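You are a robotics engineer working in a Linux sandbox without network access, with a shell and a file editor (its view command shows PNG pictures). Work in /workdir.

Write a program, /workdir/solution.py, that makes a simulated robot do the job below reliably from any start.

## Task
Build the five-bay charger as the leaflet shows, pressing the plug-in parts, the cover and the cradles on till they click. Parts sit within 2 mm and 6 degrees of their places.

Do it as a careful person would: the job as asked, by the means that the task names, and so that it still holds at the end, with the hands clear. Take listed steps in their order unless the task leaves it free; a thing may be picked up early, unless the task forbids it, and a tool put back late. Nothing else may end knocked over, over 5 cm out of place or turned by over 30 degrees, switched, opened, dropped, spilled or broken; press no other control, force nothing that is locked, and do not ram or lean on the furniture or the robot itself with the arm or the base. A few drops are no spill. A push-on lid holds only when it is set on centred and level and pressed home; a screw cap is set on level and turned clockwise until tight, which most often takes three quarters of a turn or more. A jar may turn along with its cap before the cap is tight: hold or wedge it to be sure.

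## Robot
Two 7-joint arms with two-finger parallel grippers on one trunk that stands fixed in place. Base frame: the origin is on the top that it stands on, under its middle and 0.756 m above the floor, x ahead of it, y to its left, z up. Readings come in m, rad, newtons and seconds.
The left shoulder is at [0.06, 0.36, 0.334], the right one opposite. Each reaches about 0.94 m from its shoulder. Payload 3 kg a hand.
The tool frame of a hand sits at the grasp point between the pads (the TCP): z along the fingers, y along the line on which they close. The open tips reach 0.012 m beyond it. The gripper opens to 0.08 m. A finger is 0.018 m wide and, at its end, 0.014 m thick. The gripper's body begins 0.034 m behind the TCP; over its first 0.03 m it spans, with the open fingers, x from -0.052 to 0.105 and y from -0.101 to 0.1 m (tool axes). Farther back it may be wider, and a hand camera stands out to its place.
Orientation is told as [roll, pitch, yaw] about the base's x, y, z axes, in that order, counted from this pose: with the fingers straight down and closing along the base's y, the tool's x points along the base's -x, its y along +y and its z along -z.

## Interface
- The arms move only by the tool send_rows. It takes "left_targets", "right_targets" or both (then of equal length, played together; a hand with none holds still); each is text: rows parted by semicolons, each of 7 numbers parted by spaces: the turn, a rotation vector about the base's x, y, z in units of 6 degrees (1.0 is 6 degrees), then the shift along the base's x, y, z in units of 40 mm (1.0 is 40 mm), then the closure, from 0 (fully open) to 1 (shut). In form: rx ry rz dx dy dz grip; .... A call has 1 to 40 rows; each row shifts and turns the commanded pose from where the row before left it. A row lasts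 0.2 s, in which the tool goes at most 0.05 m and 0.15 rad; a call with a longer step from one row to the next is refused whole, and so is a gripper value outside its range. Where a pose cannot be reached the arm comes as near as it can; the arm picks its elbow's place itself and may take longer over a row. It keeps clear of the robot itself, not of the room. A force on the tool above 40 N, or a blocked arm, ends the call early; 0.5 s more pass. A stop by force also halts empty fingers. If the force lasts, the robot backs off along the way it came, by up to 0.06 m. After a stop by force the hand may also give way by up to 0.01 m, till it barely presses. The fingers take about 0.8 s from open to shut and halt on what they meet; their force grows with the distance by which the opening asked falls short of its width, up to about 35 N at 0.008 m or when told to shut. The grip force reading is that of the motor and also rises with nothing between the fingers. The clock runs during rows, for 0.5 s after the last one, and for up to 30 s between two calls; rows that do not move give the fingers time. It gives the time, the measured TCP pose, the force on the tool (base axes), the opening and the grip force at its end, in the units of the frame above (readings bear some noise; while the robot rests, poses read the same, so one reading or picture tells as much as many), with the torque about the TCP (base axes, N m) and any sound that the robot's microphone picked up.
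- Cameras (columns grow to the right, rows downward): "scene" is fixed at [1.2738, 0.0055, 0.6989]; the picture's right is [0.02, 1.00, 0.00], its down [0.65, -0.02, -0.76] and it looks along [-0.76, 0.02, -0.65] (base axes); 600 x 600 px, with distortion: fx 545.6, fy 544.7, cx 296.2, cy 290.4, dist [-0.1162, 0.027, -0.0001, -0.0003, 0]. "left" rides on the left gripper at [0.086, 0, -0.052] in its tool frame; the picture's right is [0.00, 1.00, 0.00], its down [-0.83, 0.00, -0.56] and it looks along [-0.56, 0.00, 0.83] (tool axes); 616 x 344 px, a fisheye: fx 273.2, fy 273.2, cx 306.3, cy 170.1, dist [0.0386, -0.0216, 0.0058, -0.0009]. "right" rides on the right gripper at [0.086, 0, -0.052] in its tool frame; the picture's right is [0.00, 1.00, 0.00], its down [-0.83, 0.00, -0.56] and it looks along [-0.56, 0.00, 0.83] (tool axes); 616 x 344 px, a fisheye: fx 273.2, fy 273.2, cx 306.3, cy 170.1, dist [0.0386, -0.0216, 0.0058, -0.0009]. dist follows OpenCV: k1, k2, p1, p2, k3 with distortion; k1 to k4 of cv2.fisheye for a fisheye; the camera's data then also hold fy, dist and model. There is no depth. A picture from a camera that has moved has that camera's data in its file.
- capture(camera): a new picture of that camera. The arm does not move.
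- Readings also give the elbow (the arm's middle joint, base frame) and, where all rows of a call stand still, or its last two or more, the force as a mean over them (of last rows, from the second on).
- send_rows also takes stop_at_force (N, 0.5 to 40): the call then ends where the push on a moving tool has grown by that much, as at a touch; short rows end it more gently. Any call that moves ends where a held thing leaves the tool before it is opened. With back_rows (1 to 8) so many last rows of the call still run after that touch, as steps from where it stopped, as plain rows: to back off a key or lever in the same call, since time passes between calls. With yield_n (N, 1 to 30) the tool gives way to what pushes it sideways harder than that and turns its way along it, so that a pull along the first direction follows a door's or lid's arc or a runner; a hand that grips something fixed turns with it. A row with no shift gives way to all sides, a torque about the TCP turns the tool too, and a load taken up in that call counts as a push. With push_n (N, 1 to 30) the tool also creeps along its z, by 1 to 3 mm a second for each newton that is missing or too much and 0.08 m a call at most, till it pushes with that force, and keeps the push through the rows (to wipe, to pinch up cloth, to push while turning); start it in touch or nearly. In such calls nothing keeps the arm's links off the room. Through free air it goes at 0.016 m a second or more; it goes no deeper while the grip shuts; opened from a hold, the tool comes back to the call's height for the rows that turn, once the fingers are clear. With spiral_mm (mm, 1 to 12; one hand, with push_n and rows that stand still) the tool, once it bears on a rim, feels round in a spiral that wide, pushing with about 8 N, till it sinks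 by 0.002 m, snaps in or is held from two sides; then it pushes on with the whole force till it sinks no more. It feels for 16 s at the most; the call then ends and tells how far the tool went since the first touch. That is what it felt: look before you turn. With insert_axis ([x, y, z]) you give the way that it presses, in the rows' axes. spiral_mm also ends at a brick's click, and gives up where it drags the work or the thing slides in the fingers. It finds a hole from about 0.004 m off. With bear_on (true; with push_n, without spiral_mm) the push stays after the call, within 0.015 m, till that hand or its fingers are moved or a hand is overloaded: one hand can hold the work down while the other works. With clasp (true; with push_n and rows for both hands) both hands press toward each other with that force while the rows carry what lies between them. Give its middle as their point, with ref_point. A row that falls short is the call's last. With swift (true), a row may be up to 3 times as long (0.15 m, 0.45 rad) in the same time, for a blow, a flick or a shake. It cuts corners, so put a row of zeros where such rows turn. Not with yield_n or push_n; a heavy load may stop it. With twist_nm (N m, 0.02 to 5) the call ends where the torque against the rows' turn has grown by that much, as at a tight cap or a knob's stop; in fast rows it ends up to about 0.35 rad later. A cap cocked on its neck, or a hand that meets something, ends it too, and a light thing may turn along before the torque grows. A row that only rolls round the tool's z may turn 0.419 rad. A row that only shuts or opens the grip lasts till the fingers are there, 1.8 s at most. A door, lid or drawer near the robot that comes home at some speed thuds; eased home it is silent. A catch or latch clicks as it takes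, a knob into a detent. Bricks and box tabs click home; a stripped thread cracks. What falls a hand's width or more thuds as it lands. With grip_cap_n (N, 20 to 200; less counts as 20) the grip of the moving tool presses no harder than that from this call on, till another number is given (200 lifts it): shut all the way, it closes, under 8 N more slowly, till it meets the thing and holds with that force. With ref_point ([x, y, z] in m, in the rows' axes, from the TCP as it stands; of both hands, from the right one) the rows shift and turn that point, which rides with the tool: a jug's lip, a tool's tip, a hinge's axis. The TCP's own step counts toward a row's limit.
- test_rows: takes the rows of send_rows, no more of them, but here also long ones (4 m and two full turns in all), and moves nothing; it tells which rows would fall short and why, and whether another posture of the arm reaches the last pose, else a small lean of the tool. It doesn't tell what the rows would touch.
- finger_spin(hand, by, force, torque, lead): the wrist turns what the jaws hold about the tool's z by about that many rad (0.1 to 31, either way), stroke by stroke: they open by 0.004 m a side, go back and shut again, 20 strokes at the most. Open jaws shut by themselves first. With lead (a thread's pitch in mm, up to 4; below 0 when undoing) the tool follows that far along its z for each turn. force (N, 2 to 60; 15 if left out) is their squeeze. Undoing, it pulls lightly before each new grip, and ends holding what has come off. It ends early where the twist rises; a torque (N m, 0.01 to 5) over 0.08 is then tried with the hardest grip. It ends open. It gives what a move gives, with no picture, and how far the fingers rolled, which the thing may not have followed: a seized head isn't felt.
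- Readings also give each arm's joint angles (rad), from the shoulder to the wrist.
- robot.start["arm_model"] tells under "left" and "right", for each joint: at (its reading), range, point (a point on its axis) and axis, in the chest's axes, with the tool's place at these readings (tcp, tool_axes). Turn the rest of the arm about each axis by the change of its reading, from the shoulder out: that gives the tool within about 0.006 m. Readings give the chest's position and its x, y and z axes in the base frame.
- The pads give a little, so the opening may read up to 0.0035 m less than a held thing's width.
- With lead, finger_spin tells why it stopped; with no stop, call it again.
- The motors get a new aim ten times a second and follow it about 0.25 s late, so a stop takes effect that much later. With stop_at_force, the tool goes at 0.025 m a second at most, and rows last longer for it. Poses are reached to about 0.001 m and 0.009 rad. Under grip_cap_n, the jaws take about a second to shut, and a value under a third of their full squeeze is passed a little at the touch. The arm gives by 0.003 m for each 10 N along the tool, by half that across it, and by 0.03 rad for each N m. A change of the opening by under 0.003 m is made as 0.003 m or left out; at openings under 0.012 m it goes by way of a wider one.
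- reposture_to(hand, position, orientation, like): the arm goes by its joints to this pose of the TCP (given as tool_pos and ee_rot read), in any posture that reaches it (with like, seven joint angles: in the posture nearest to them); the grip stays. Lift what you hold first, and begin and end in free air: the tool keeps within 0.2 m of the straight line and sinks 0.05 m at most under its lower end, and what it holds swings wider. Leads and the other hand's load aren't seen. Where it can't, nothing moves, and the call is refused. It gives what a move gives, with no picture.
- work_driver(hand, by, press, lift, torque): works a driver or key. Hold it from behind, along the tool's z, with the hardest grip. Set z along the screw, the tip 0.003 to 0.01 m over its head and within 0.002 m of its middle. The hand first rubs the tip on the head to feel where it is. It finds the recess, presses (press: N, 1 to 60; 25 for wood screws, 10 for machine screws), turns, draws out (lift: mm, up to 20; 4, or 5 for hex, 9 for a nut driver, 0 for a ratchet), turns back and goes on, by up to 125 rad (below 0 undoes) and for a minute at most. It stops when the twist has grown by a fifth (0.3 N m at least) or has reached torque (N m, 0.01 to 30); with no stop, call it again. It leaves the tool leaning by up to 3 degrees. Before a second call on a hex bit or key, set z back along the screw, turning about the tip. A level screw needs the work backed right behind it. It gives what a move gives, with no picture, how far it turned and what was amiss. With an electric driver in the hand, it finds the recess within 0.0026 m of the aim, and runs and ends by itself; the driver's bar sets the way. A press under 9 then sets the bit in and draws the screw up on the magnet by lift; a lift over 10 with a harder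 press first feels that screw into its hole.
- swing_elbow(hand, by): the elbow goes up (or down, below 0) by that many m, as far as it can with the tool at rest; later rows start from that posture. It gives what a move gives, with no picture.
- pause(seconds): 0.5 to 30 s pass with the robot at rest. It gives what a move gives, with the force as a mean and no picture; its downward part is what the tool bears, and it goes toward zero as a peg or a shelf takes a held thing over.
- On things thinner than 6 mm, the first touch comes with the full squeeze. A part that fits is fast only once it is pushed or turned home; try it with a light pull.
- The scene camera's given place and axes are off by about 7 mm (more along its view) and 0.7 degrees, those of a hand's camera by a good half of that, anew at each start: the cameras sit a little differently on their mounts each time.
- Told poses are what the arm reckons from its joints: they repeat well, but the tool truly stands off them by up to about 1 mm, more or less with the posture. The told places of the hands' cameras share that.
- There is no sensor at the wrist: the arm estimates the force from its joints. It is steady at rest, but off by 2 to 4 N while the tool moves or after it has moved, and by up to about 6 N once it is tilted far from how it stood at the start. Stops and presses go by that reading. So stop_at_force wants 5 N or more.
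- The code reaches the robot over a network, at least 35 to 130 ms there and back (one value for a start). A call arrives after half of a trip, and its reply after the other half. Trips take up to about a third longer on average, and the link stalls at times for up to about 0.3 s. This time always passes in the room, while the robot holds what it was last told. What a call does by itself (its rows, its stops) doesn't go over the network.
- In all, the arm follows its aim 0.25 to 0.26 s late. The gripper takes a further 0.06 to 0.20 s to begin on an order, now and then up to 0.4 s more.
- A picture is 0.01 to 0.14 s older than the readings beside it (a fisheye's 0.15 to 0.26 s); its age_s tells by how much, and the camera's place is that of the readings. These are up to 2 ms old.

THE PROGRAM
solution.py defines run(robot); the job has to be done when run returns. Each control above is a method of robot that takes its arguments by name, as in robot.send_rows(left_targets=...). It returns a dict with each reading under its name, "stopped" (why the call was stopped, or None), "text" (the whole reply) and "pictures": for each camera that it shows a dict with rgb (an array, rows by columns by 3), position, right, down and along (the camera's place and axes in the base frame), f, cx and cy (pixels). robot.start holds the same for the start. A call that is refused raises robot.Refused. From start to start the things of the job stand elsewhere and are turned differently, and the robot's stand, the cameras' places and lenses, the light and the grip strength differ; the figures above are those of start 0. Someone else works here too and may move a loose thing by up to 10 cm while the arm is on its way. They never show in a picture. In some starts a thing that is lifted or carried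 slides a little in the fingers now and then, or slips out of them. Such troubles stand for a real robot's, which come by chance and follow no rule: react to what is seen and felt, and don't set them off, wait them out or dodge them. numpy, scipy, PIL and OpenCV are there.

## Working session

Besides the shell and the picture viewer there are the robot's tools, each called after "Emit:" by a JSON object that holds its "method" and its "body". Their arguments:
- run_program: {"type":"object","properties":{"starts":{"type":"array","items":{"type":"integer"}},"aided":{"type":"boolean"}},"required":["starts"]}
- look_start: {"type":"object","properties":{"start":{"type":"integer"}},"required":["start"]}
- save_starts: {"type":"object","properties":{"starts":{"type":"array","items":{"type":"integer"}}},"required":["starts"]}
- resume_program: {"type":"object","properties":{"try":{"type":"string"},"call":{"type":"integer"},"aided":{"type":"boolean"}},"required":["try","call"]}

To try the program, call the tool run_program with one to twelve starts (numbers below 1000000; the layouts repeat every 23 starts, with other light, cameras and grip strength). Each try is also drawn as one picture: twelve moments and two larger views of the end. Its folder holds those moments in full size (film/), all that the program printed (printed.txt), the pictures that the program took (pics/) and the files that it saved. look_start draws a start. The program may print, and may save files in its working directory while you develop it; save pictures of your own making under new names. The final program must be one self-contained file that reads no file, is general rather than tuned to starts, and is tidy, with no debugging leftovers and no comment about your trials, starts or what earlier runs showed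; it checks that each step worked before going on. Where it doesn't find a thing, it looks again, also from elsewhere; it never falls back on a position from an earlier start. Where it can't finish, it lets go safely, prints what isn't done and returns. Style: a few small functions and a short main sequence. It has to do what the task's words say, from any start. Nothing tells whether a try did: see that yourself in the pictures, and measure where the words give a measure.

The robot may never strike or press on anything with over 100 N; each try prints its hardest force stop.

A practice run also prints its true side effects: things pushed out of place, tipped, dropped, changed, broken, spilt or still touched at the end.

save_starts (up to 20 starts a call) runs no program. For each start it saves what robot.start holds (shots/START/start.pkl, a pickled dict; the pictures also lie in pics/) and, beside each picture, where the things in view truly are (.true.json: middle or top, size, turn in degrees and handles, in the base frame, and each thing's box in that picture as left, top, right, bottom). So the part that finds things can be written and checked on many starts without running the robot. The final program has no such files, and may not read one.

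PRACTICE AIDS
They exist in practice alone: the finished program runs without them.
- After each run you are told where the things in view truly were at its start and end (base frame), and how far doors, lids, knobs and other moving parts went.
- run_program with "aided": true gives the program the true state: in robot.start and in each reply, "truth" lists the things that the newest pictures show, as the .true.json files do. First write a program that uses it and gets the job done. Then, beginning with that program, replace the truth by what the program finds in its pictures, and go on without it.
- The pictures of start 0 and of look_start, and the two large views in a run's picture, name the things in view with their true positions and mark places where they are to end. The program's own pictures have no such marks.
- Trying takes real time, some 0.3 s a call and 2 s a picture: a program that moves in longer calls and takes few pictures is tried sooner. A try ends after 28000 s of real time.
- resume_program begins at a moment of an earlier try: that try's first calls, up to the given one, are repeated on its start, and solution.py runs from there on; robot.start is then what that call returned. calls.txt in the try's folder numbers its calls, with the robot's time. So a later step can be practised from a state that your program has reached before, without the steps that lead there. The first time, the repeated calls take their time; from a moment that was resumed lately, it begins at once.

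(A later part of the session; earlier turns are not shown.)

```bash
cd /workdir && sed -n 520,1020p solution.py
```

```text
    def body(self, joints):
        links = self.links(joints)[:, BALLS[:, 0]]
        return np.einsum("njab,jb->nja", links[..., :3, :3], self.balls) + links[..., :3, 3]

    def solve(self, goals, start=None, swivel=0):
        """Elbow-up postures for the tool poses, and the strain of each, which is infinite if out of reach."""
        joints = np.tile([0, 0.4, 0, 1.8, 0, 0.9, 0] if start is None else start, (len(goals), 1))
        if start is None:
            way = goals[:, :3, 3] - 200 * goals[:, :3, 2] - self.pivots[0]
            joints[:, 0] = np.arctan2(way[:, 1], way[:, 0]) * self.axes[0, 2]
        for turn in range(26):
            links = self.links(joints)
            tools = links[:, -1] @ self.stretched
            axes, pivots = (np.einsum("njab,jb->nja", links[..., :3, :3], v) for v in (self.axes, self.pivots))
            levers = tools[:, None, :3, 3] - pivots - links[..., :3, 3]
            effect = np.concatenate([axes * 300, np.cross(axes, levers)], 2)
            twist = Rotation.from_matrix(goals[:, :3, :3] @ tools[:, :3, :3].mT).as_rotvec()
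            miss = np.c_[twist * 300, (goals - tools)[:, :3, 3]]
            relax = (swivel - joints) * (0, 0, 0.6, 0, 0.3 * (swivel == 0), 0, 0) * (turn < 21 and start is None)
            rest = miss - np.einsum("nj,nja->na", relax, effect)
            step = relax + (effect @ np.linalg.solve(effect.mT @ effect + 200 * np.eye(6), rest[..., None]))[..., 0]
            joints += step / np.maximum(1, abs(step[:, :6]).max(1, keepdims=True) / 0.4)
            joints[:, :6] = np.clip(joints[:, :6], *self.limits[:, :6])
            joints[:, 3] = np.maximum(joints[:, 3], 0.6)
        if start is None:
            joints[:, 6] -= np.round((joints[:, 6] - self.limits[:, 6].mean()) / (2 * np.pi)) * 2 * np.pi
        spare = np.minimum(joints - self.limits[0], self.limits[1] - joints)
        spare[:, 3] = np.minimum(spare[:, 3], joints[:, 3] - 0.5)
        strain = (np.maximum(0, 1 - spare / 0.5) ** 2).sum(1) * 3 + 0.3 * joints[:, 2] ** 2 + 0.15 * joints[:, 4] ** 2
        return joints, np.where((norm(miss, axis=1) < 1) & (spare.min(1) > 0.1), strain, np.inf)

    def read(self, reply):
        turn = Rotation.from_euler("xyz", reply[self.side + "_ee_rot"]).as_matrix() * (-1, 1, -1)
        self.reply, self.tool = reply, pose(np.array(reply[self.side + "_tool_pos"]) * 1000, turn)
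        self.joints, self.force = np.array(reply[self.side + "_joint angles"]), np.array(reply[self.side + "_ft_force"])
        self.opening, heard = reply[self.side + "_opening"] * 1000, str(reply.get("heard"))
        if "snap" in heard or "pop" in heard:
            self.clicked = heard.rfind("snap") > heard.rfind("pop")
        if self.load and self.opening < self.width - 5:
            raise Trouble(f"the {self.load.pop().shape.name} slipped out of the fingers")
        return not reply["stopped"]

    def rows(self, step, count, **options):
        """Send the same step so many times. Returns whether nothing stopped the arm."""
        row = " ".join(f"{value:.5f}" for value in (*step[:3] / (6 * DEG), *step[3:] / 40, 1 - self.jaws / 80))
        try:
            return self.read(self.robot.send_rows(**{self.side + "_targets": ";".join([row] * count)}, **options))
        except self.robot.Refused as refusal:
            raise Trouble(f"the {self.side} arm refused a move: {refusal}")

    def move(self, goal, pace=20, **options):
        """Go straight to a pose, by at most pace mm a row. Returns whether it got there."""
        step = offset(self.tool, goal)
        count = min(40, int(max(norm(step[:3]) / 0.1, norm(step[3:]) / pace)) + 1)
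        return self.rows(step / count, count, **options) and norm((self.tool - goal)[:3, 3]) < 4

    def push(self, force, way=-Z, **options):
        """Push, and then relax where the tool has got to. Returns the force that it met."""
        self.rows(np.zeros(6), 12, push_n=force, insert_axis=unit(way).tolist(), **options)
        met = self.force
        if not self.reposture(self.tool, self.joints):
            self.rows(np.zeros(6), 12, push_n=1, insert_axis=unit(way).tolist())
        return met

    def reposture(self, goal, joints):
        """Returns whether the robot took the order."""
        turn = Rotation.from_matrix(goal[:3, :3] * (-1, 1, -1)).as_euler("xyz")
        try:
            reply = self.robot.reposture_to(hand=self.side, position=(goal[:3, 3] / 1000).tolist(),
                                            orientation=turn.tolist(), like=joints.tolist())
        except self.robot.Refused:
            return False
        if not self.read(reply):
            raise Trouble(reply["stopped"])
        return True

    def swing(self, joints):
        """Go by the joints to a posture, in stages so short that the robot has little choice of way."""
        span, goal = abs(joints - self.joints).max(), self.tools(joints[None])[0]
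        if span < 1.1 and self.reposture(goal, joints):
            return
        if span > 0.3:
            self.swing((self.joints + joints) / 2)
            self.swing(joints)
        elif not self.move(goal):
            raise Trouble(f"the {self.side} arm can't get there")

    def grip(self, jaws):
        if abs(min(jaws, 80) - self.jaws) > 0.5:
            self.jaws = min(jaws, 80)
            self.rows(np.zeros(6), 1)


# ---------------------------------------------------------------- finding things

def grid(xs, ys, z=0):
    return np.stack(np.broadcast_arrays(*np.meshgrid(xs, ys), z), -1).astype(float)


def find_kit(view):
    """The pose of the light tray with the dark base on it, from a view in the robot's frame."""
    plan = sample(view.image[..., 0], view.project(grid(np.arange(-100, 1200, 4), np.arange(-600, 800, 4))))
    cells = grid(np.arange(-400, 401, 4), np.arange(-400, 401, 4))
    guesses = []
    for heading in np.arange(0, 360, 3) * DEG:
        local = apply(pose(TRAY.middle * (1, 1, 0), -Z * heading), cells)
        outside, base = distance(TRAY.boxes, local), distance(np.array(box(127, 31, 0, 1)), local)
        sketch = np.where(outside > 0, 0.4, base > 0).astype(np.float32)
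        near = outside < 25
        sketch = near * (sketch - sketch[near].mean())
        _, score, _, corner = cv2.minMaxLoc(cv2.matchTemplate(plan, sketch, cv2.TM_CCORR))
        guesses.append((score, pose((300 + 4 * corner[0], 4 * corner[1] - 200, 0), Z * heading)))
    best = max(guesses, key=lambda guess: guess[0])[1]
    options = []
    for turn in (0, np.pi):
        kit = best @ pose(turn=Z * turn) @ pose(-TRAY.middle * (1, 1, 0))
        kit, _ = fit([(view, Thing(shape, kit)) for shape in LANDMARKS], kit, spread((1, 1, 3), 12), reaches=WIDE)
        options.append((agreement(Thing(BASE, kit), [view]), kit))
    return max(options, key=lambda option: option[0])


def find_leaflet(view):
    """The leaflet that leans behind the tray, from a view in the kit's frame."""
    shifts, options = grid(np.arange(-150, 151, 6), np.arange(-10, 11, 5)).reshape(-1, 3), []
    for y in range(200, 340, 20):
        frames = np.array([pose((0, y, TABLE.high[2]), Z * turn * DEG) @ pose(turn=X * 60 * DEG)
                           for turn in range(-24, 25, 2)])
        leaflet = Thing(LEAFLET, likeliest(LEAFLET, frames, shifts, [view], 6)[0])
        leaflet.pose, _ = fit([(view, leaflet)], leaflet.pose, spread((0.3, 0.3, 3), (20, 20, 1)), reaches=WIDE[3:])
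        options.append((agreement(leaflet, [view]), leaflet))
    return max(options, key=lambda option: option[0])


def find_tcp(views):
    """Where the point between the fingers lies in the frame of the camera that took the views."""
    views = [(View(view.picture, np.eye(4)), view.own) for view in views]
    shifts = np.array(list(itertools.product(np.arange(-12, 12.1, 1.5), repeat=3)))
    scores = sum(likeness(FINGER, finger.pose[None], shifts[None], [view], 1.2)
                 for view, own in views for finger in own[:2])
    shift = pose(shifts[scores.argmax()])
    fingers = [(view, Thing(FINGER, shift @ finger.pose)) for view, own in views for finger in own[:2]]
    return fit(fingers, shift @ inv(MOUNT), spread(0.05, 3))[0][:3, 3]


def find_mount(views, tools, kit):
    """The true place of a hand camera on its tool, and of the kit, from views of the tray and the fingers."""
    tcp = find_tcp(views)
    mount = inv(pose(tcp, MOUNT[:3, :3].T))
    for view, tool in zip(views, tools):
        view.pose = inv(kit) @ tool @ mount
    turns = np.array([pose(turn=Z * turn * DEG) for turn in range(-2, 3)])
    shifts = np.array(list(itertools.product(np.arange(-44, 45, 4.0), repeat=3)))
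    scores = sum(likeness(shape, turns, shifts, views, 4) for shape in LANDMARKS)
    turn, shift = np.unravel_index(scores.argmax(), scores.shape)
    kit = kit @ pose(shifts[shift]) @ turns[turn]

    def misfit(steps):
        place, camera = nudged(kit, np.r_[0, 0, steps[:4]]), nudged(mount, steps[4:])
        misses = [root @ offset(seen, view.pose @ inv(tool @ camera) @ place)
                  for view, tool, (seen, root) in zip(views, tools, fits)]
        return np.r_[np.ravel(misses), 10 * apply(camera, tcp)]

    for reaches in (WIDE[3:], NEAR, NEAR[2:]):
        fits = []
        for view, tool in zip(views, tools):
            view.pose = inv(kit) @ tool @ mount
            seen, weight = fit([(view, Thing(shape)) for shape in LANDMARKS], np.eye(4),
                               spread(0.3, 2), reaches=reaches)
            fits.append((seen, np.linalg.cholesky(inv(inv(weight + spread(90, 900)) + inv(spread(0.1, 0.5)))).T))
        steps = least_squares(misfit, np.zeros(10), loss="soft_l1", x_scale="jac").x
        kit, mount = nudged(kit, np.r_[0, 0, steps[:4]]), nudged(mount, steps[4:])
    return mount, kit, misfit(np.zeros(10)).std()


def tint(colours, name):
    """How surely, from 0 to 1, each colour is the named one."""
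    red, green, blue = np.moveaxis(np.log(np.maximum(colours, 0) + 8), -1, 0)
    bright = colours.mean(-1)
    neutral = np.minimum(3 - 10 * abs(blue - red + 0.05), 2 - 5 * abs(2 * green - red - blue - 0.04))
    tests = {"orange": (10 * (red - green) - 1.5, 10 * (green - blue) - 1),
             "blue": (10 * (blue + 0.6 * red - 1.6 * green) - 0.7, 10 * (blue - red) - 2),
             "green": (10 * (green - red) - 0.5, 10 * (green - blue)),
             "black": (neutral, (105 - bright) / 60),
             "grey": (neutral, (bright - 35) / 30)}
    return np.clip(np.minimum(*tests[name]), 0, 1)


def cues(part, cells, views, things):
    """A map of where such a part may lie: its colour, and corners that no known thing accounts for."""
    total, count, height = 0, 0.3, np.ptp(part.boxes[0, 2]) / 2 + 10 * (part.radius > 100) - 1
    for view in views:
        shown = view.sees(cells.reshape(-1, 3), things).reshape(cells.shape[:2]).astype(np.float32)
        shown = cv2.erode(shown, np.ones((3, 3))) * (200 / norm(cells - view.eye, axis=-1)) ** 2
        colours = sample(view.image, view.project(cells + Z * height))
        cue = tint(colours, part.colour)
        if part.colour == "grey":
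            down, right = np.gradient(np.log(np.maximum(colours, 0).mean(2) + 20))
            doubled = (shown > 0) * (right + 1j * down) ** 2 / (right ** 2 + down ** 2 + 0.002)
            doubled *= cv2.dilate(cue, np.ones((7, 7)))
            cue = gaussian_filter(abs(doubled), 3) - 0.8 * abs(gaussian_filter(doubled, 3))
        total, count = total + shown * cue, count + shown
    return gaussian_filter(total / count, part.radius / 6)


def floor_under(points, things):
    """The height of whatever lies level under each point."""
    heights = np.full(points.shape[:-1], TABLE.high[2])
    for thing in things:
        local = apply(inv(thing.pose), points)
        for (xs, ys, zs) in thing.shape.boxes if thing.pose[2, 2] > 0.99 and thing.shape.high[2] < 30 else ():
            over = (local[..., 0] > xs[0]) & (local[..., 0] < xs[1]) & (local[..., 1] > ys[0]) & (local[..., 1] < ys[1])
            heights[over] = np.maximum(heights[over], zs[1] + thing.pose[2, 3])
    return heights


def lying(part, up, heading):
    """The pose, about its middle, of a part that lies with the given direction up."""
    return pose(turn=Z * heading) @ pose(turn=Rotation.align_vectors([Z], [up])[0].as_matrix()) @ pose(-part.middle)


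def share(colour, points, views, things):
    """How much of what the views show at the points is of that colour."""
    colours = [sample(view.image, view.project(points)[None])[0, view.sees(points, things)] for view in views]
    return tint(np.concatenate(colours), colour).sum() / (sum(map(len, colours)) + 1)


def merit(thing, views, things):
    """How well the views bear a part out, in its edges and its colour."""
    part, things = thing.shape, [other for other in things if other is not thing]
    inside = apply(thing.pose, part.points + 0.2 * part.faces.sum(1))[::3]
    leeway = 0.6 if part is MODULE else 0.4  # its shiny sides mirror other colours
    score = agreement(thing, views, things) * min(1, leeway + share(part.colour, inside, views, things))
    if part is COVER:
        score *= min(1, 0.7 + share("green", apply(thing.pose, STRIPE), views, things))
    return score


def oddness(thing, views, things):
    """A discount on a part's merit for leaning, lying upside down, floating, sinking in or leaving the pictures."""
    lean = np.arccos(min(1, (abs(thing.shape.ups) @ abs(thing.pose[2, :3])).max()))
    others = [other for other in things if other is not thing] + [Thing(TABLE)]
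    gap = gaps(apply(thing.pose, np.r_[thing.shape.hull, thing.shape.core]), others, 5).min()
    unseen = 1 - np.any([view.sees(apply(thing.pose, thing.shape.hull), []) for view in views], 0).mean()
    return min(lean, 0.08) + 0.05 * (thing.pose[2, 2] < -0.5) + np.clip(0.1 * (abs(gap) - 1.5), 0, 0.3) + 0.7 * unseen


def surest(things):
    return max(things, key=lambda thing: thing.merit)


def refine(part, frame, views, things, leaning):
    """The part as fitted to the views from a pose that is nearly right."""
    thing, prior = Thing(part, frame), spread(100 / part.radius, 3) if leaning else spread((0.5, 0.5, 10), (5, 5, 0.2))
    middle, _ = fit([(view, thing) for view in views], frame @ pose(part.middle), prior, things, (4, 3, 3, 2.5, 2.5))
    thing.pose = middle @ pose(-part.middle)
    thing.merit = merit(thing, views, things) - oddness(thing, views, things)
    return thing


def settle(part, frame, views, things, leaning):
    """Refine a rough pose, by ever finer trials and then by a fit."""
    free = (leaning, leaning, 1)
    turns = np.array(list(itertools.product(*[range(-n, n + 1) for n in free]))) * min(5, 200 / part.radius) * DEG
    shifts = np.array(list(itertools.product(range(-3, 4), range(-3, 4), range(-2 * leaning, 2 * leaning + 1))))
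    for scale in (1, 0.5):
        frames = np.array([nudged(frame @ pose(part.middle), np.r_[turn * scale, 0, 0, 0]) for turn in turns])
        step = 0.04 * part.radius * scale
        frame = likeliest(part, frames @ pose(-part.middle), shifts * step, views, 0.6 * step)[0]
    return refine(part, frame, views, things, leaning)


def recognise(part, spot, views, things, leaning):
    """The part that best explains the views, lying near the spot either flat or leaning."""
    rim = spot + grid(*[np.linspace(-0.7, 0.7, 3) * part.radius] * 2, 5).reshape(-1, 3)
    worth = {view: view.sees(rim, things).mean() * unit(view.eye - spot)[2] / norm(view.eye - spot) for view in views}
    views = sorted(views, key=worth.get, reverse=True)[:4]
    things = [t for t in things if norm(t.middle - spot) < t.shape.radius + part.radius + 60]
    headings = np.arange(0, 360, 12 if part.radius < 35 else 6) * DEG
    leans = [np.array([np.cos(way), np.sin(way), 0]) * lean * DEG
             for lean in (17, 34) for way in np.arange(0, 360, 1020 / lean) * DEG] if leaning else [Z * 0]
    frames = np.array([pose(spot, lean) @ lying(part, up, heading)
                       for lean in leans for up in part.ups[:1 if leaning else None] for heading in headings
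                       if heading < 3.14 or abs(up[2]) < 1 or len(part.twins) == 1])
    span = np.arange(-2 * int(part.radius), 2 * int(part.radius) + 1)
    floor, reach = floor_under(spot + grid(span, span), things), 12 if part is BAR else 7
    shifts = np.tile(grid(*[np.arange(-reach, reach + 1) * 0.08 * part.radius] * 2).reshape(-1, 3), (len(frames), 1, 1))
    for frame, moves in zip(frames, shifts):
        hull = apply(frame, part.hull)
        column, row = np.moveaxis((0.85 * (hull - spot) + moves[:, None] - span[0] + 0.5).astype(int)[..., :2], -1, 0)
        moves[:, 2] = (floor[row, column] - hull[:, 2]).max(1)
    rough = likeliest(part, frames, shifts, views, 0.05 * part.radius, 6)
    if not leaning and all(frame[2, 2] < 0.99 for frame in rough):
        upright = frames[:, 2, 2] > 0.99
        rough += likeliest(part, frames[upright], shifts[upright], views, 0.05 * part.radius)
    if part in (BOARD, COVER):  # they look much the same one bay further on
        rough, leaning = [frame @ pose(X * bay) for frame in rough[:2] for bay in BAYS], True
    options = sorted((settle(part, frame, views, things, leaning) for frame in rough), key=lambda thing: -thing.merit)
    if len(part.twins) == 1:
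        options += [settle(part, thing.pose @ pose(turn=Z * np.pi), views, things, leaning)
                    for thing in options if thing.merit > options[0].merit - 0.2]
    return surest(options)


def find_parts(part, count, area, views, things, least, guesses=()):
    """Up to count such parts in the area or near the guesses, the surest first, down to the least merit.

    What lies apart from the known things is preferred, since their shadows and edges can pass for a part.
    """
    cells = grid(*(np.arange(low, high + 1, 2) for low, high in area))
    cells[..., 2] = 1 + grey_opening(floor_under(cells, [t for t in things if t.shape.colour != part.colour]), 8)
    cue, options = cues(part, cells, views, things), []
    clutter = [thing for thing in things if thing.shape is not TRAY]
    apart = 25 + gaps(cells + 4 * Z, clutter, 25)
    for _ in range(count + 10):
        peak = np.unravel_index((cue * apart).argmax(), cue.shape)
        if cue[peak] < 0.03 or sum(thing.merit > 0.65 for thing in options) >= count:
            break
        known = things + [thing for thing in options if thing.merit > 0.55]
        best = recognise(part, cells[peak], views, known, False)
        if best.merit < 0.65 and cue[peak] > 0.3:
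            best = surest([best, recognise(part, cells[peak], views, known, True)])
        cue[norm(cells - cells[peak], axis=-1) < 0.7 * part.radius] = 0
        if best.merit > 0.55:
            cue[gaps(cells * (1, 1, 0) + Z * best.middle, [Thing(part.solid, best.pose)], 7) < 6] = 0
        options.append(best)
    options += [settle(part, guess.pose, views, things, True) for guess in guesses]
    for thing in options:
        thing.merit = merit(thing, views, things) - oddness(thing, views, things)
    found = []
    for thing in sorted(options, key=lambda thing: -thing.merit):
        if thing.merit > least and gaps(thing.middle[None], [Thing(part.solid, t.pose) for t in found], 9)[0] > 2:
            found.append(thing)
    found.sort(key=lambda t: -t.merit - 0.02 * max(0, gaps(apply(t.pose, part.hull), clutter, 5).min()))
    return found[:count]


# ---------------------------------------------------------------- moving and looking about the bench

DOWN = pose(turn=Y * np.pi)
HALF_TURNS = np.array([pose(), pose(turn=Z * np.pi)])


class Bench:
    """The arms and what they know of their surroundings, all kept in the kit's frame."""

    def __init__(self, robot):
        self.robot, self.arms = robot, [Arm(robot, "left"), Arm(robot, "right")]
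        self.kit, self.landmarks = np.eye(4), [Thing(shape) for shape in LANDMARKS]
        self.workers, self.room, self.loose, self.built = [], [], [], []
        self.home = None  # where the kit belongs, if it has been drawn nearer

    @property
    def drawn(self):
        """How far the tray has been drawn back along its length."""
        return 0 if self.home is None else (inv(self.kit) @ self.home)[0, 3]

    @property
    def area(self):
        """The tray and the table round it."""
        return np.array([(-470, 440 + self.drawn), (-170, 325)])

    def reach_to(self, point):
        """The distance of a point from the nearer shoulder."""
        return min(norm(apply(self.kit, point) - arm.pivots[0]) for arm in self.workers)

    def things(self, but=None):
        return [thing for thing in self.landmarks + self.built + self.loose if thing is not but]

    def host(self, part):
        return next(thing for thing in self.things() if thing.shape is part.host)

    def free_seats(self, part):
        return [seat for seat in part.seats
                if not any(thing.shape is part and norm((thing.pose - seat)[:, 3]) < 20 for thing in self.built)]

    def missing(self, part, least=-1):
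        """How many such parts are neither built in nor found with more than the least merit."""
        return len(self.free_seats(part)) - sum(thing.shape is part and thing.merit > least for thing in self.loose)

    def tool(self, arm):
        return inv(self.kit) @ arm.tool

    def clearance(self, arm, joints, riders, things):
        """For each posture, the least gap between the things and what rides on the tool, or the arm and anything."""
        things, body = things + self.room, apply(inv(self.kit), arm.body(joints))
        return np.minimum(room_for(riders, inv(self.kit) @ arm.tools(joints), things, 15),
                          (gaps(body, {*things, *self.things()}, 90) - BALLS[:, 4]).min(1))

    def postures(self, arm, tools):
        """Postures for tool poses, with the elbow swung aside where it would come near the room, and their strains."""
        joints, strains, left = np.zeros((len(tools), 7)), np.full(len(tools), np.inf), np.arange(len(tools))
        for swivel in (0, -0.5, 0.5):
            if len(left):
                trial, strain = arm.solve(self.kit @ tools[left], swivel=swivel)
                room = self.clearance(arm, trial, WRIST, [])
                strain += np.where(room > 4, 0.08 * (15 - room) ** 2, np.inf)
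                better = (strain < strains[left]) | (swivel == 0)
                joints[left[better]], strains[left[better]], left = trial[better], strain[better], left[room < 13]
        return joints, strains

    def route(self, arm, joints):
        """Postures that lead to the given one, lifted or swerving as far as it takes to keep clear of everything."""
        ends, riders = np.array([arm.joints, joints]), WRIST + fingers(arm.opening) + arm.load
        things = self.things() + [thing for other in self.arms if other is not arm
                                  for thing in placed(self.tool(other), WRIST + fingers(other.opening))]
        margin, options = self.clearance(arm, ends, riders, things).min() - 1, []
        lifted = [[arm.solve(raised(arm.tools(end[None])[0], lift)[None], end)[0][0] for end in ends]
                  for lift in (40, 90, 160, 260)]
        detours = [np.mean(lifted[2], 0) + np.eye(7)[0] * swerve for swerve in (0.25, -0.25)] + [arm.parked]
        for way in [[]] + lifted + [[lifted[2][0], detour, lifted[2][1]] for detour in detours]:
            path = np.concatenate([np.linspace(a, b, int(abs(b - a) @ (30, 30, 20, 20, 10, 10, 8)) + 2)
                                   for a, b in zip([arm.joints] + way, way + [joints])])
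            room = self.clearance(arm, path, riders, things)
            if room.min() > max(margin, 1):
                return way + [joints]
            if room.min() > min(margin, 1):
                options.append((((15 - room) ** 3).sum(), way))
        if not options:
            raise Trouble(f"there is no clear way for the {arm.side} arm")
        return min(options, key=lambda option: option[0])[1] + [joints]

    def travel(self, arm, joints):
        """Take an arm to a posture, with the other one parked."""
        if abs(arm.joints - joints).max() < 0.1 and joints is arm.parked:
            return
        for other in self.arms:
            if other is not arm and joints is not arm.parked:
                self.travel(other, other.parked)
        for posture in self.route(arm, joints):
            arm.swing(posture)

    def approach(self, arm, tool, above):
        """Take the tool to a pose above another, in a posture from which it can go on down."""
        self.travel(arm, arm.solve((self.kit @ above)[None], self.postures(arm, tool[None])[0][0])[0][0])

    def snap(self, arm):
        """A picture from an arm's camera, placed where the arm reckons it to be."""
        picture = self.robot.capture(camera=arm.side)["pictures"][arm.side]
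        hand = placed(inv(arm.mount), fingers(arm.opening, FINGER) + WRIST[:1])
        return View(picture, self.tool(arm) @ arm.mount, hand)

    def vantage(self, target, height, arms, tilts=(0, 0.4, 0.8), extras=(0, 25, 60)):
        """An arm, and three postures from which its camera sees the target from about that high."""
        spots = np.array([(-0.6, -0.5, 1), (-0.25, 0, 1), (-0.6, 0.5, 1)])
        choices = list(itertools.product(np.arange(12) * 30 * DEG, tilts, extras))
        tools = np.array([pose(target, Z * heading) @ DOWN @ pose(turn=Y * tilt)
                          @ pose(-MOUNT[:3, 3] - spot * (height + more))
                          for heading, tilt, more in choices for spot in spots])
        options = []
        for arm in arms:
            joints, strain = arm.solve(self.kit @ tools)
            for (_, tilt, more), trio, strains in zip(choices, joints.reshape(-1, 3, 7), strain.reshape(-1, 3)):
                way = 0.3 * abs(np.diff(np.r_[[arm.joints], trio], axis=0)).max(1).sum()
                options.append((strains.max() + abs(tilt) + more / 30 + way + 3 * self.arms.index(arm), arm, trio))
        for cost, arm, trio in sorted(options, key=lambda option: option[0]):
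            if cost < np.inf and self.clearance(arm, trio, WRIST + fingers(80), self.things()).min() > 14:
                return arm, trio
        raise Trouble("no camera can be brought to look there")

    def look(self, arm):
        """A picture placed by the landmarks in it, which also tells where the kit stands now."""
        view = self.snap(arm)
        anchor(view, self.landmarks, spread(0.12, 0.5), self.things() + placed(self.tool(arm), arm.load))
        here = pose(view.eye)
        self.kit = levelled(arm.tool @ arm.mount @ inv(view.pose) @ here) @ inv(here)
        return view

    def views(self, target, height):
        """Three pictures of a target from about that high, or from farther off if no arm gets so near."""
        try:
            arm, trio = self.vantage(target, height, self.workers)
        except Trouble:
            arm, trio = self.vantage(target, height, self.workers, (-0.7, 0.8, 1), range(30, 271, 60))
        views = []
        for joints in trio:
            self.travel(arm, joints)
            arm.grip(80)
            views.append(self.look(arm))
        return views


def find_bench(bench):
    """Park the arms, and find the kit and what stands about it."""
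    for arm in bench.arms:
        arm.move(raised(arm.tool, 420 - arm.tool[2, 3]), 40)
        arm.swing(arm.parked)
    for camera in ("scene", "right", "left", "scene"):
        picture = bench.robot.capture(camera=camera)["pictures"][camera]
        score, kit = find_kit(View(picture, told_pose(picture)))
        home = pose() if bench.home is None else inv(bench.kit) @ bench.home
        sure, leaflet = find_leaflet(View(picture, inv(kit @ home) @ told_pose(picture)))
        if min(score, sure) > 0.45:
            bench.kit = levelled(kit)
            bench.room = placed(home, [leaflet, Thing(OUT_OF_BOUNDS)]) + [Thing(TABLE), Thing(STAND, inv(bench.kit))]
            return
    raise Trouble("the kit is nowhere to be seen")


def calibrate(bench):
    """Measure the camera's mount on each arm that reaches the base, the nearer arm first."""
    bench.workers = []
```

```bash
cd /workdir && sed -n 1020,1560p solution.py
```

```text
    bench.workers = []
    for arm in sorted(bench.arms, key=lambda arm: norm(arm.pivots[0] - bench.kit[:3, 3])):
        try:
            views, tools, arm.mount = [], [], MOUNT
            for target, height in (((0, 40, 0), 230), ((0, -10, 0), 130)):
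                for joints in bench.vantage(target, height, [arm])[1]:
                    bench.travel(arm, joints)
                    arm.grip(80)
                    views.append(bench.snap(arm))
                    tools.append(arm.tool)
        except Trouble:
            continue
        trials = [find_mount(views, tools, bench.kit)]
        while trials[-1][2] > 1 and len(trials) < 4:
            trials.append(find_mount(views, tools, trials[-1][1]))
        mount, kit, misfit = min(trials, key=lambda trial: trial[2])
        if misfit < 2:
            arm.mount, bench.kit = mount, bench.kit if bench.workers else kit
            bench.workers.append(arm)
    if not bench.workers:
        raise Trouble("neither hand's camera finds the base")


def survey(bench, height, mirages=()):
    """Find the parts that are not built in yet, passing over the mirages; first the kit, unless it is where it was."""
    if not bench.workers or agreement(bench.landmarks[1], bench.views((150, 0, 0), 200), bench.things()) < 0.3:
        find_bench(bench)
        calibrate(bench)
    views, spots = [], [(0, 40, 0), (-240, 130, 0), (-240, -30, 0), (240, -30, 0), (240, 130, 0)]
    for spot in spots + [(260 + bench.drawn, 70, 0)] * int(bench.drawn > 50):
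        with contextlib.suppress(Trouble):
            views += bench.views(spot, height)
    bench.loose = []
    for part in (BOARD, COVER, CRADLE, INLET, BLOCK, BAR, MODULE):
        known = bench.things() + bench.room[:1] + [thing for thing in mirages if thing.shape is part.solid]
        bench.loose += find_parts(part, bench.missing(part), bench.area, views, known, 0.33)


def inspect(bench, part, spot, span, height):
    """Look about a spot, and replace what is known of such parts there by what is seen. Returns those."""
    views = bench.views(spot, height)
    guesses = [thing for thing in bench.loose if thing.shape is part and abs(thing.middle - spot)[:2].max() <= span]
    bench.loose = [thing for thing in bench.loose if thing not in guesses]
    area = np.clip(spot[:2, None] + (-span, span), bench.area[:, :1], bench.area[:, 1:])
    found = find_parts(part, max(bench.missing(part), 1), area, views, bench.things() + bench.room[:1], 0.4, guesses)
    bench.loose += found
    return found


# ---------------------------------------------------------------- planning grasps

SHIFTS = np.array([(x, 0, z) for x in (-12, -9, -6.5, -4.5, -3, -1.5, 0, 1.5, 3, 4.5, 6.5, 9, 12)
                   for z in range(-16, -1)])  # of the tool from the middle of a handle
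TAKING, LEAVING = 8, 4  # how much wider than a part the fingers stand
Move = collections.namedtuple("Move", "arm shove grasp width spare goal")


@functools.cache
def grasps_of(part):
    """Tool poses on a part, by turn and shift, the width gripped for each turn, and how poor each hold is."""
    pad = np.array([(x, 0, z) for x in np.arange(-7.75, 8, 0.5) for z in np.arange(-5.25, 12, 0.5)])
    grasps, widths, touch, costs = [], [], [], []
    for (limits,), axes in part.handles:
        for axis, angle, flip in itertools.product(axes, range(0, 360, 10), (0, np.pi)):
            turn = pose(np.mean(limits, 1), np.c_[np.cross(axis, np.roll(axis, 1)), axis, np.roll(axis, 1)]) \
                @ pose(turn=Y * angle * DEG) @ pose(turn=Z * flip)
            grasps.append(turn @ [pose(shift) for shift in SHIFTS])
            widths.append(np.ptp(limits, axis=1) @ axis)
            touch.append((distance(np.array([limits]), apply(turn, pad + SHIFTS[:, None])) < 0).mean(1))
            clear = room_for(fingers(widths[-1] + 6), grasps[-1], [Thing(part)], 2) > 1.4
            costs.append(np.where(clear, 0.04 * abs(SHIFTS[:, 0]), np.inf))
    return np.array(grasps), np.array(widths), 2 * np.sqrt(np.max(touch) / np.maximum(touch, 1e-9)) + costs


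def cramp(part, frame, things, spare, shunned=()):
    """For each grasp of a part in this pose, the cost of its tilt and of its nearness to things."""
    grasps, widths, poor = grasps_of(part)
    costs, tools = np.full(poor.shape, np.inf, np.float32), frame @ grasps
    for width in set(widths[widths + spare <= 80]):
        chosen = (widths[:, None] == width) & (tools[..., 2, 2] < -0.55) & (poor < 1.5 * poor.min(1, keepdims=True) + 6)
        swept = [finger for wider in (*np.arange(-2, spare, 28), spare) for finger in fingers(width + wider)]
        room = np.min([room_for(swept, tools[chosen], things, 2.5), room_for(WRIST, tools[chosen], things, 5.5) - 3,
                       room_for(WRIST, tools[chosen], shunned, 10.5) - 8], 0)
        costs[chosen] = np.where(room > 0.5, 0.6 * (2.5 - room) ** 2 + 2 * (1 + tools[chosen, 2, 2]), np.inf)
    return costs


def effort(bench, tools, wanted):
    """For each arm and wanted tool pose, the strain on the arm; infinite if out of reach or near the room's things."""
    costs = np.full((len(bench.workers), *wanted.shape), np.inf, np.float32)
    for n, arm in enumerate(bench.workers):
        costs[n, wanted] = bench.postures(arm, tools[wanted])[1] + n
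    return costs


def free_spots(bench, thing):
    """A few places on the tray, well apart, with room to set the thing down."""
    cells = grid(np.arange(-300, 301, 20), np.arange(-40, 181, 20)).reshape(-1, 3)
    room = gaps(cells + 4 * Z, [other for other in bench.things(thing) if other.shape is not TRAY], 70)
    score = room - 0.1 * abs(norm(apply(bench.kit, cells) - bench.workers[0].pivots[0], axis=1) - 600)
    spots = []
    while len(spots) < 3 and room[score.argmax()] > thing.shape.radius + 15:
        spots.append(cells[score.argmax()])
        score[norm(cells - spots[-1], axis=1) < 130] -= 100
    return spots


def others_loose(bench, thing):
    return [Thing(other.shape.solid, other.pose) for other in bench.loose if other is not thing]


def stations(bench, thing, seats):
    """The seats, the free nests and the poses to rest a thing in on the tray, and the toll of each hold at each."""
    part, loose, spots = thing.shape, others_loose(bench, thing), free_spots(bench, thing)
    frames = seats + [pose((x, y, 8)) @ twin for x, y in NESTS for twin in part.twins
                      if part.host is BOARD and gaps(np.array([(x, y, 10)]), loose, 15)[0] > 14]
    cramps = [cramp(part, frame, bench.things(thing) + bench.room, LEAVING if n < len(seats) else TAKING, loose)
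              for n, frame in enumerate(frames)]
    on_tray = slice(len(frames), None)
    for up in part.rests if spots else ():
        rests = [lying(part, up, heading * DEG) for heading in range(0, 360, 30)]
        rests = [pose(spot - Z * apply(rest, part.hull)[:, 2].min()) @ rest for spot in spots for rest in rests]
        frames += rests
        cramps += [cramp(part, rests[0], [Thing(TRAY)], TAKING)] * len(rests)
    frames, cramps = np.array(frames), np.array(cramps)
    tools, wanted = frames[:, None] @ grasps_of(part)[0][:, len(SHIFTS) // 2], cramps.min(2) < np.inf
    things, free = loose + [other for other in bench.things(thing) if other.shape is not TRAY], wanted[on_tray]
    free[free] = room_for(WRIST + fingers(40), tools[on_tray][free], things, 9) > 8
    return frames, cramps[:, None] + effort(bench, tools, wanted).swapaxes(0, 1)[..., None]


def landings(toll):
    """A station's tolls, for a part that is put down there a step askew one way, true, and askew the other way."""
    turns = np.arange(toll.shape[1]).reshape(-1, 36, 2)
    return np.array([toll[:, np.roll(turns, step, 1).ravel()] + abs(step) for step in (-1, 0, 1)])


def ways_on(part, tolls, seat_count):
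    """The cost of finishing, for each station and hold that the part may be put down with."""
    costs = tolls.copy()
    for cost in costs[seat_count:]:
        cost[:] = landings(cost).min(0)
    to_go = np.float32([0] * seat_count + [np.inf] * (len(tolls) - seat_count))
    for _ in range(5):
        onward = functools.reduce(np.minimum, map(np.add, costs, to_go)) + np.float32(grasps_of(part)[2] + 2)
        to_go = np.minimum(to_go, [(toll + onward).min() for toll in tolls])
    costs += to_go[:, None, None, None]
    return costs


def shoves(thing):
    """The thing's pose, then those that closing jaws can twist or slide it into; each with the jaws' spare width."""
    part, middle = thing.shape, thing.pose @ pose(thing.shape.middle)
    steps = [np.r_[Z * twist / part.radius, 0, 0, 0] for twist in (0, 4, -4, 8, -8, 12, -12)]
    steps += [np.r_[0, 0, 0, axis * by] for axis in thing.pose[:3, :3].T if abs(axis[2]) < 0.05 for by in (25, -25)]
    for step in steps:
        start = nudged(middle, step) @ pose(-part.middle)
        sizes = abs(apply(inv(start) @ thing.pose, part.hull) - part.middle).max(0)
        yield start, round(TAKING + 2 * (sizes - part.high + part.middle).max())


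def plan(bench, thing, seats, setbacks):
    """The first move of the easiest way into one of the seats, setting the part down to grip it anew where need be.

    A part may be set down one step askew, from where it settles flat. One that the jaws have shoved is
    only put down on the side that it lay on. After setbacks, chance helps to choose among similar ways.
    Returns None if there is no way.
    """
    part, (grasps, widths, poor) = thing.shape, grasps_of(thing.shape)
    frames, tolls = stations(bench, thing, seats)
    chance, vary, options = np.random.default_rng(setbacks), min(0.7 * setbacks, 3), []
    tolls += vary * chance.random((*tolls.shape[:3], 1), np.float32)
    onward = ways_on(part, tolls, len(seats))
    for start, spare in shoves(thing):
        aside = norm(np.cross(part.middle - apply(inv(start), thing.middle), grasps[:, :1, :3, 1]), axis=2) > 1
        totals = onward.min(0) + poor + min(spare - TAKING, 6) + np.where(aside, np.inf, 0) \
            + cramp(part, start, bench.things(thing) + bench.room, spare, others_loose(bench, thing))
        totals += effort(bench, start @ grasps, totals.min(0) < np.inf)
        totals += 2 * vary * chance.random((*totals.shape[:2], 1))
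        hold = np.unravel_index(totals.argmin(), totals.shape)
        options.append((totals[hold], start, spare, *hold, onward[(..., *hold)].argmin()))
        if options[0][0] < 20:
            break
        onward[:len(seats)] = onward[frames[:, 2, :3] @ thing.pose[2, :3] < 0.9] = np.inf
    cost, start, spare, arm, turn, shift, station = min(options, key=lambda option: option[0])
    if cost == np.inf:
        return None
    goal, step = frames[station], landings(tolls[station])[:, arm, turn, shift].argmin()
    if station >= len(seats) and step != 1:
        foot = pose((*apply(goal, part.middle)[:2], apply(goal, part.hull)[:, 2].min() + 3))
        axis = (goal @ grasps[turn - turn % 2, shift])[:3, 1]
        goal = raised(foot @ pose(turn=axis * (1 - step) * 10 * DEG) @ inv(foot) @ goal, 1)
    return Move(bench.workers[arm], inv(thing.pose) @ start, grasps[turn, shift], widths[turn], spare, goal)


def plan_stroke(bench, cover, thing):
    """A move that holds the cover by one end and dips the other over a thing, and how far that can be drawn in."""
    things, width = [other for other in bench.things(thing) if other is not cover] + bench.room, 2 * COVER.high[1]
    foot, options = (*thing.middle[:2], floor_under(thing.middle[None], [Thing(TRAY)])[0] + 1), []
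    for arm, end, tilt, flip in itertools.product(bench.workers, HALF_TURNS, range(10, 60, 10), HALF_TURNS):
        way = unit((thing.middle - apply(inv(bench.kit), arm.pivots[0])) * (1, 1, 0))
        grasp = end @ pose((-108, 0, 9), -Y * tilt * DEG) @ DOWN @ flip
        dipped = pose(foot, Z * np.arctan2(way[1], way[0])) @ pose(X * 20, Y * 18 * DEG) @ pose((-120, 0, 4)) @ end
        frames, hand = np.array([pose(-way * by) @ dipped for by in range(0, 200, 4)]), WRIST + fingers(width + TAKING)
        steps = np.cumprod(room_for([Thing(COVER)] + placed(grasp, hand), frames, things, 1) > 0.5).sum() - 1
        tools = np.array([cover.pose, dipped, frames[steps]]) @ grasp
        cost = bench.postures(arm, tools)[1].sum() - steps / 5
        if steps > 10 and cost < np.inf and room_for(hand, tools[:1], things, 2)[0] > 1:
            options.append((cost, Move(arm, pose(), grasp, width, TAKING, dipped), -4 * steps * way))
    if not options:
        raise Trouble(f"the {thing.shape.name} lies out of reach")
    return min(options, key=lambda option: option[0])[1:]


# ---------------------------------------------------------------- handling a part

def hover(tool, height):
    """The tool drawn up in the plane of its pads."""
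    return pose(unit(Z - tool[:3, 1] * tool[2, 1]) * height) @ tool


def locate(bench, part, near, setbacks):
    """A loose part of this kind, measured from close by: the nearest to a spot, or after setbacks another."""
    mirages = []
    for search in range(4):
        lost = bench.missing(part) > 0
        if lost and search < 2:
            with contextlib.suppress(Trouble):
                inspect(bench, part, near, 130, 200)
        if lost and bench.missing(part, 0.58) > 0 or search > 1 or (search, setbacks % 4) == (0, 3):
            survey(bench, 210 - 20 * search, mirages)
        known = sorted((t for t in bench.loose if t.shape is part), key=lambda t: norm(t.middle - near))
        if known:
            guess = known[(search == 0) * (setbacks // 2) % len(known)]
            near = guess.middle
            with contextlib.suppress(Trouble):
                if found := inspect(bench, part, near, 16, part.overlook + 8 * (setbacks % 3)):
                    return found[0]
            mirages.append(Thing(part.solid, guess.pose))
    raise Trouble(f"no loose {part.name} is to be seen")


def take_hold(bench, thing, move):
    """Close the fingers on a thing. Returns its pose in the tool's frame."""
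    part, arm, others, tool = thing.shape, move.arm, bench.things(thing), thing.pose @ move.shove @ move.grasp
    arm.width = move.width
    arm.grip(move.width + move.spare)
    bench.approach(arm, tool, hover(tool, 25))
    view = bench.look(arm)
    seen, _ = fit([(view, thing)], thing.pose, spread(0.5, 0.5), others)
    if len(view.edges(thing, others)) > 20 and merit(Thing(part, seen), [view], others) < 0.25:
        raise Trouble(f"the {part.name} no longer lies where it was")
    if not arm.move(bench.kit @ seen @ move.shove @ move.grasp, 4, stop_at_force=8):
        raise Trouble(f"the fingers met something beside the {part.name}")
    arm.grip(0)
    miss = offset(inv(move.grasp), inv(bench.tool(arm)) @ seen @ move.shove)
    if not -4 < arm.opening - move.width < min(1 + move.spare - TAKING, 8):
        raise Trouble(f"the fingers missed the {part.name}")
    return nudged(inv(move.grasp), miss * (0, 1, 0, 1, 0, 1))


def pick(bench, thing, move):
    move.arm.load, move.arm.source = [Thing(thing.shape, take_hold(bench, thing, move))], thing.pose @ move.shove
    bench.loose.remove(thing)
    move.arm.move(raised(move.arm.tool, 30), 6)


def release(bench, arm):
    """Let go and lift the hand clear."""
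    bench.loose += placed(bench.tool(arm), arm.load)
    arm.load = []
    arm.grip(max(arm.width, arm.opening) + LEAVING)
    arm.move(hover(arm.tool, 35), 7)


def check_load(bench, arm, view):
    """Measure anew where the part sits in the fingers. It counts as having slid down if that fits clearly better."""
    tool, things = view.pose @ inv(arm.mount), bench.things()
    options = [thing for slide in (0, 2.5, 5, 7.5) for thing in placed(hover(tool, -slide), arm.load)]
    sight = unit(options[0].middle - view.eye)
    prior = spread((0.2, 0.1, 0.2), (1, 0.3, 0.1), np.c_[np.cross(tool[:3, 1], sight), tool[:3, 1], sight])
    for thing in options:
        thing.pose, _ = fit([(view, thing)], thing.pose, prior, things)
        thing.merit = merit(thing, [view], things) + 0.19 * (thing is options[0])
    arm.load = placed(inv(tool), [surest(options)])


def on_host(bench, host, view, held=()):
    """Place a view by what a part goes into alone, since that has some play."""
    anchor(view, [host], spread((0.12, 0.12, 0.5), (1, 1, 0.3)), bench.things() + list(held))
    return view


def line_up(bench, arm, goal, host, slacks):
    """Bring the part just over its goal, looking till it is within the next slack. Returns the tool's goal."""
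    part, home = arm.load[0].shape, goal @ inv(arm.load[0].pose)
    bench.approach(arm, home, raised(home, part.depth + 15))
    for slack in slacks:
        view = on_host(bench, host, bench.look(arm), placed(bench.tool(arm), arm.load))
        check_load(bench, arm, view)
        miss = offset(view.pose @ inv(arm.mount) @ arm.load[0].pose, raised(goal, part.depth + 3))
        home = arm.tool @ arm.mount @ inv(view.pose) @ goal @ inv(arm.load[0].pose)
        if max(norm(miss[3:5]), abs(miss[2]) * part.radius, abs(miss[5]) / 3) < slack:
            break
        arm.move(raised(home, part.depth + 3), 4, stop_at_force=8)
    return home


def set_down(bench, arm, rest):
    home = line_up(bench, arm, rest, bench.landmarks[1], (1, 1))
    arm.move(raised(arm.tool, (home - arm.tool)[2, 3] + 0.5), 1, stop_at_force=7)
    release(bench, arm)


def press(arm):
    """Press down till it clicks, aiming against the arm's sideways give so as to keep the push straight."""
    way = 0.25 * unit((arm.pivots[0] - arm.tool[:3, 3]) * (1, 1, 0)) - Z
    for newtons, options in ((20, {}), (30, {}), (30, {}), (30, {"spiral_mm": 1.5}), (30, {})):
        force = arm.push(newtons, way, **options)
        if arm.clicked:
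            break
        way += np.clip(0.02 * force, -0.15, 0.15) * (1, 1, 0)


def insert(bench, arm, seat):
    """Lower the part into its seat, feeling round for the way in if it catches, press it home and let go."""
    part = arm.load[0].shape
    home, arm.clicked = line_up(bench, arm, seat, bench.host(part), (0.5, 0.5, 0.6, 0.8, 1, 1.2)), False
    arm.move(raised(arm.tool, (home - arm.tool)[2, 3] - 1), 0.8, stop_at_force=10)
    if (arm.tool - home)[2, 3] > 0.6 * part.depth:
        arm.push(12, spiral_mm=3)
    if (arm.tool - home)[2, 3] > part.depth - 1 and not arm.clicked:
        raise Trouble(f"the {part.name} does not go into its seat")
    if part.snaps:
        press(arm)
    else:
        arm.push(10)
    if arm.clicked:
        arm.load = []
        bench.built.append(Thing(part, seat))
    release(bench, arm)


def sits_right(bench, thing, seat):
    """Measure a part at its seat from close by. Returns whether it is well within what is allowed."""
    part, others, thing.pose = thing.shape, bench.things(thing), seat
    views = [on_host(bench, bench.host(part), view) for view in bench.views(thing.middle, part.overlook)]
    seen = surest(way(part, seat, views, others, True) for way in (refine, settle))
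    thing.pose, miss = seen.pose, offset(seat @ pose(part.middle), seen.pose @ pose(part.middle))
    return seen.merit > 0.35 and norm(miss[:3]) < 4 * DEG and norm(miss[3:]) < 1.8 and abs(miss[1]) * part.radius < 2


def true_up(bench, thing):
    """Check a part that has clicked in. If it leans, grip it where it is and press it straight."""
    seat = thing.pose
    for attempt in range(3):
        try:
            if sits_right(bench, thing, seat):
                return
            if not (move := plan(bench, thing, [seat], attempt)):
                break
            held = take_hold(bench, thing, move)
            upright = pose(thing.pose[:3, 3] * Z + seat[:3, 3] * (1, 1, 0), seat[:3, :3])
            move.arm.move(bench.kit @ upright @ inv(held), 1, stop_at_force=15)
            press(move.arm)
            release(bench, move.arm)
        except Trouble as trouble:
            recover(bench, trouble)
        finally:
            thing.pose = seat
    print(f"A {thing.shape.name} has clicked in, but may not sit straight.")


def straddle(bench, tools, strains, width):
    """Bring the fingers round so much of the base's width, at the tool pose of least strain. Returns the arm."""
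    if not np.isfinite(strains).any():
        raise Trouble("neither hand can get at the base")
    arm, tool = bench.workers[strains.argmin() // len(tools)], tools[strains.argmin() % len(tools)]
    arm.width = width
    arm.grip(width + 12)
    bench.approach(arm, tool, hover(tool, 30))
    bench.look(arm)
    arm.move(bench.kit @ tool, 4, stop_at_force=8)
    return arm


def pinch_back(bench, x):
    """Pinch the block at x towards the base's back wall, rocking it till the two are as near as they should be."""
    tools = pose((x, BASE.high[1] / 2, 27.3)) @ DOWN @ HALF_TURNS
    arm = straddle(bench, tools, effort(bench, tools, np.ones(2, bool)), BASE.high[1])
    arm.grip(arm.width - 8)
    middle, pin = arm.tool, bench.kit @ pose((x, -14, 14))
    for rock in (4 * DEG, -4 * DEG) * 15:
        if arm.opening < arm.width - 0.7:
            break
        arm.move(pin @ pose(turn=X * rock) @ inv(pin) @ middle, stop_at_force=25)
    release(bench, arm)


def centre_board(bench):
    """Check that pressing has not wedged an end of the board forward, where its block would miss the cradle."""
    board, seat = bench.host(BLOCK), BOARD.seats[0]
    for _ in range(4):
        try:
            sits_right(bench, board, seat)
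            x, y, _ = min(apply(board.pose, [X * BAYS[0], X * BAYS[-1]]), key=lambda end: end[1])
            if y > -1.3:
                return
            pinch_back(bench, x)
        except Trouble as trouble:
            recover(bench, trouble)
        finally:
            board.pose = seat
    print("The circuit board may not sit straight.")


def slide_tray(bench, goal):
    """Slide the tray to a pose in the robot's frame by the base, which stands between its stops, and survey anew."""
    tools = np.array([pose((x, 0, 16)) @ DOWN @ flip for x in BAYS[1:-1] for flip in HALF_TURNS])
    for _ in range(3):
        try:
            free = room_for(WRIST + fingers(70), tools, bench.things(), 2) > 1
            strains = effort(bench, tools, free) + effort(bench, inv(bench.kit) @ goal @ tools, free)
            arm = straddle(bench, tools, strains, 2 * BASE.high[1])
            arm.grip(0)
            held, shift = bench.tool(arm), (goal - bench.kit)[:3, 3] * (1, 1, 0)
            give = 10 * unit(shift) + 6 * Z * (shift[0] > 0)  # the arm lags under the load, and sinks as it pushes
            for step, count in ((give, 3), (shift, 40), (-give, 3)):
                if not arm.rows(np.r_[0, 0, 0, step / count], count):
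                    break
            bench.kit = levelled(arm.tool @ inv(held))
            release(bench, arm)
        except Trouble as trouble:
            recover(bench, trouble)
        bench.workers = []
        survey(bench, 230)
        if norm((goal - bench.kit)[:2, 3]) < 20:
            return
    print("The tray could not be slid to its place.")


def draw_tray_near(bench):
    """If the tray's far end is out of reach, draw the tray back along its length as far as there is room."""
    if bench.reach_to((TRAY.high[0], TRAY.middle[1], 0)) > 950:
        frames, bench.home = np.array([pose(-X * by) for by in range(0, 200, 10)]), bench.kit
        free = np.cumprod(room_for([Thing(TRAY, pose(Z * 20))], frames, bench.room, 6) > 5).sum()
        slide_tray(bench, bench.kit @ frames[max(free - 1, 0)])


def put_tray_back(bench):
    if bench.drawn > 20:
        slide_tray(bench, bench.home)


def rake_in(bench, thing):
    """Draw a part that is too far off to be gripped nearer, with the end of the loose cover. Returns where to."""
    if bench.reach_to(thing.middle) < 880 or thing.shape.radius > 100 or not bench.free_seats(COVER):
        raise Trouble(f"there is no way to grip the {thing.shape.name}")
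    cover = locate(bench, COVER, TRAY.middle, 0)
    move, stroke = plan_stroke(bench, cover, thing)
    arm, tool = move.arm, move.goal @ move.grasp
    pick(bench, cover, move)
    bench.approach(arm, tool, raised(tool, 35))
    arm.move(bench.kit @ tool, 4, stop_at_force=8)
    arm.move(bench.kit @ pose(stroke) @ tool, 5, stop_at_force=12)
    bench.loose = [other for other in bench.loose if norm(other.middle - thing.middle) > 10]
    arm.move(raised(arm.tool, 35), 6)
    set_down(bench, arm, arm.source)
    return thing.middle + stroke


def recover(bench, trouble):
    """Put back what is held, and lift the hands clear."""
    print(f"Setback: {trouble}.")
    for arm in bench.workers:
        with contextlib.suppress(Trouble):
            if arm.load:
                arm.move(raised(arm.tool, 20), 5)
                set_down(bench, arm, arm.source)
        with contextlib.suppress(Trouble):
            if arm.load:
                arm.move(raised(arm.tool, -bench.tool(arm)[2, 3]), 1, stop_at_force=6)
        with contextlib.suppress(Trouble):
            if bench.tool(arm)[2, 3] < 70:
                release(bench, arm)


def build_in(bench, part):
    """Bring one more part of this kind into a seat."""
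    seats = [seat @ twin for seat in bench.free_seats(part) for twin in part.twins]
    near, count, setbacks, moves = np.zeros(3), len(bench.built), 0, 0
    while len(bench.built) == count:
        if setbacks > 8 or moves > 16:
            raise Trouble(f"a {part.name} could not be built in")
        move = None
        try:
            thing = locate(bench, part, near, setbacks)
            near = thing.middle
            if not (move := plan(bench, thing, seats, setbacks + moves // 4)):
                near, moves = rake_in(bench, thing), moves + 3
                continue
            pick(bench, thing, move)
            near, moves = move.goal[:3, 3], moves + 1
            if not any(np.allclose(move.goal, seat) for seat in seats):
                set_down(bench, move.arm, move.goal)
                setbacks = 0
                continue
            insert(bench, move.arm, move.goal)
            if not move.arm.clicked:
                if part.snaps or not sits_right(bench, bench.loose[-1], move.goal):
                    raise Trouble(f"the {part.name} is not home")
                bench.built.append(Thing(bench.loose.pop().shape, move.goal))
        except Trouble as trouble:
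            if move and bench.missing(part) > 0:
                near = bench.tool(move.arm)[:3, 3] * (1, 1, 0)
            setbacks += 1
            recover(bench, trouble)
    if part.snaps:
        true_up(bench, bench.built[-1])


def run(robot):
    bench, steps = Bench(robot), (INLET, BAR, BOARD, MODULE, BLOCK, COVER, CRADLE)
    try:
        survey(bench, 230)
        draw_tray_near(bench)
        for part in steps:
            while bench.free_seats(part):
                build_in(bench, part)
            if part is BLOCK:
                centre_board(bench)
                put_tray_back(bench)
        print("The charger is built.")
    except Trouble as trouble:
        left = [f"{len(bench.free_seats(part))} {part.name}" for part in steps if bench.free_seats(part)]
        print(f"Stopped, as {trouble}. Not built in: {', '.join(left)}.")
        with contextlib.suppress(Trouble):
            put_tray_back(bench)
    for arm in bench.workers:
        with contextlib.suppress(Trouble):
            bench.travel(arm, arm.parked)
```

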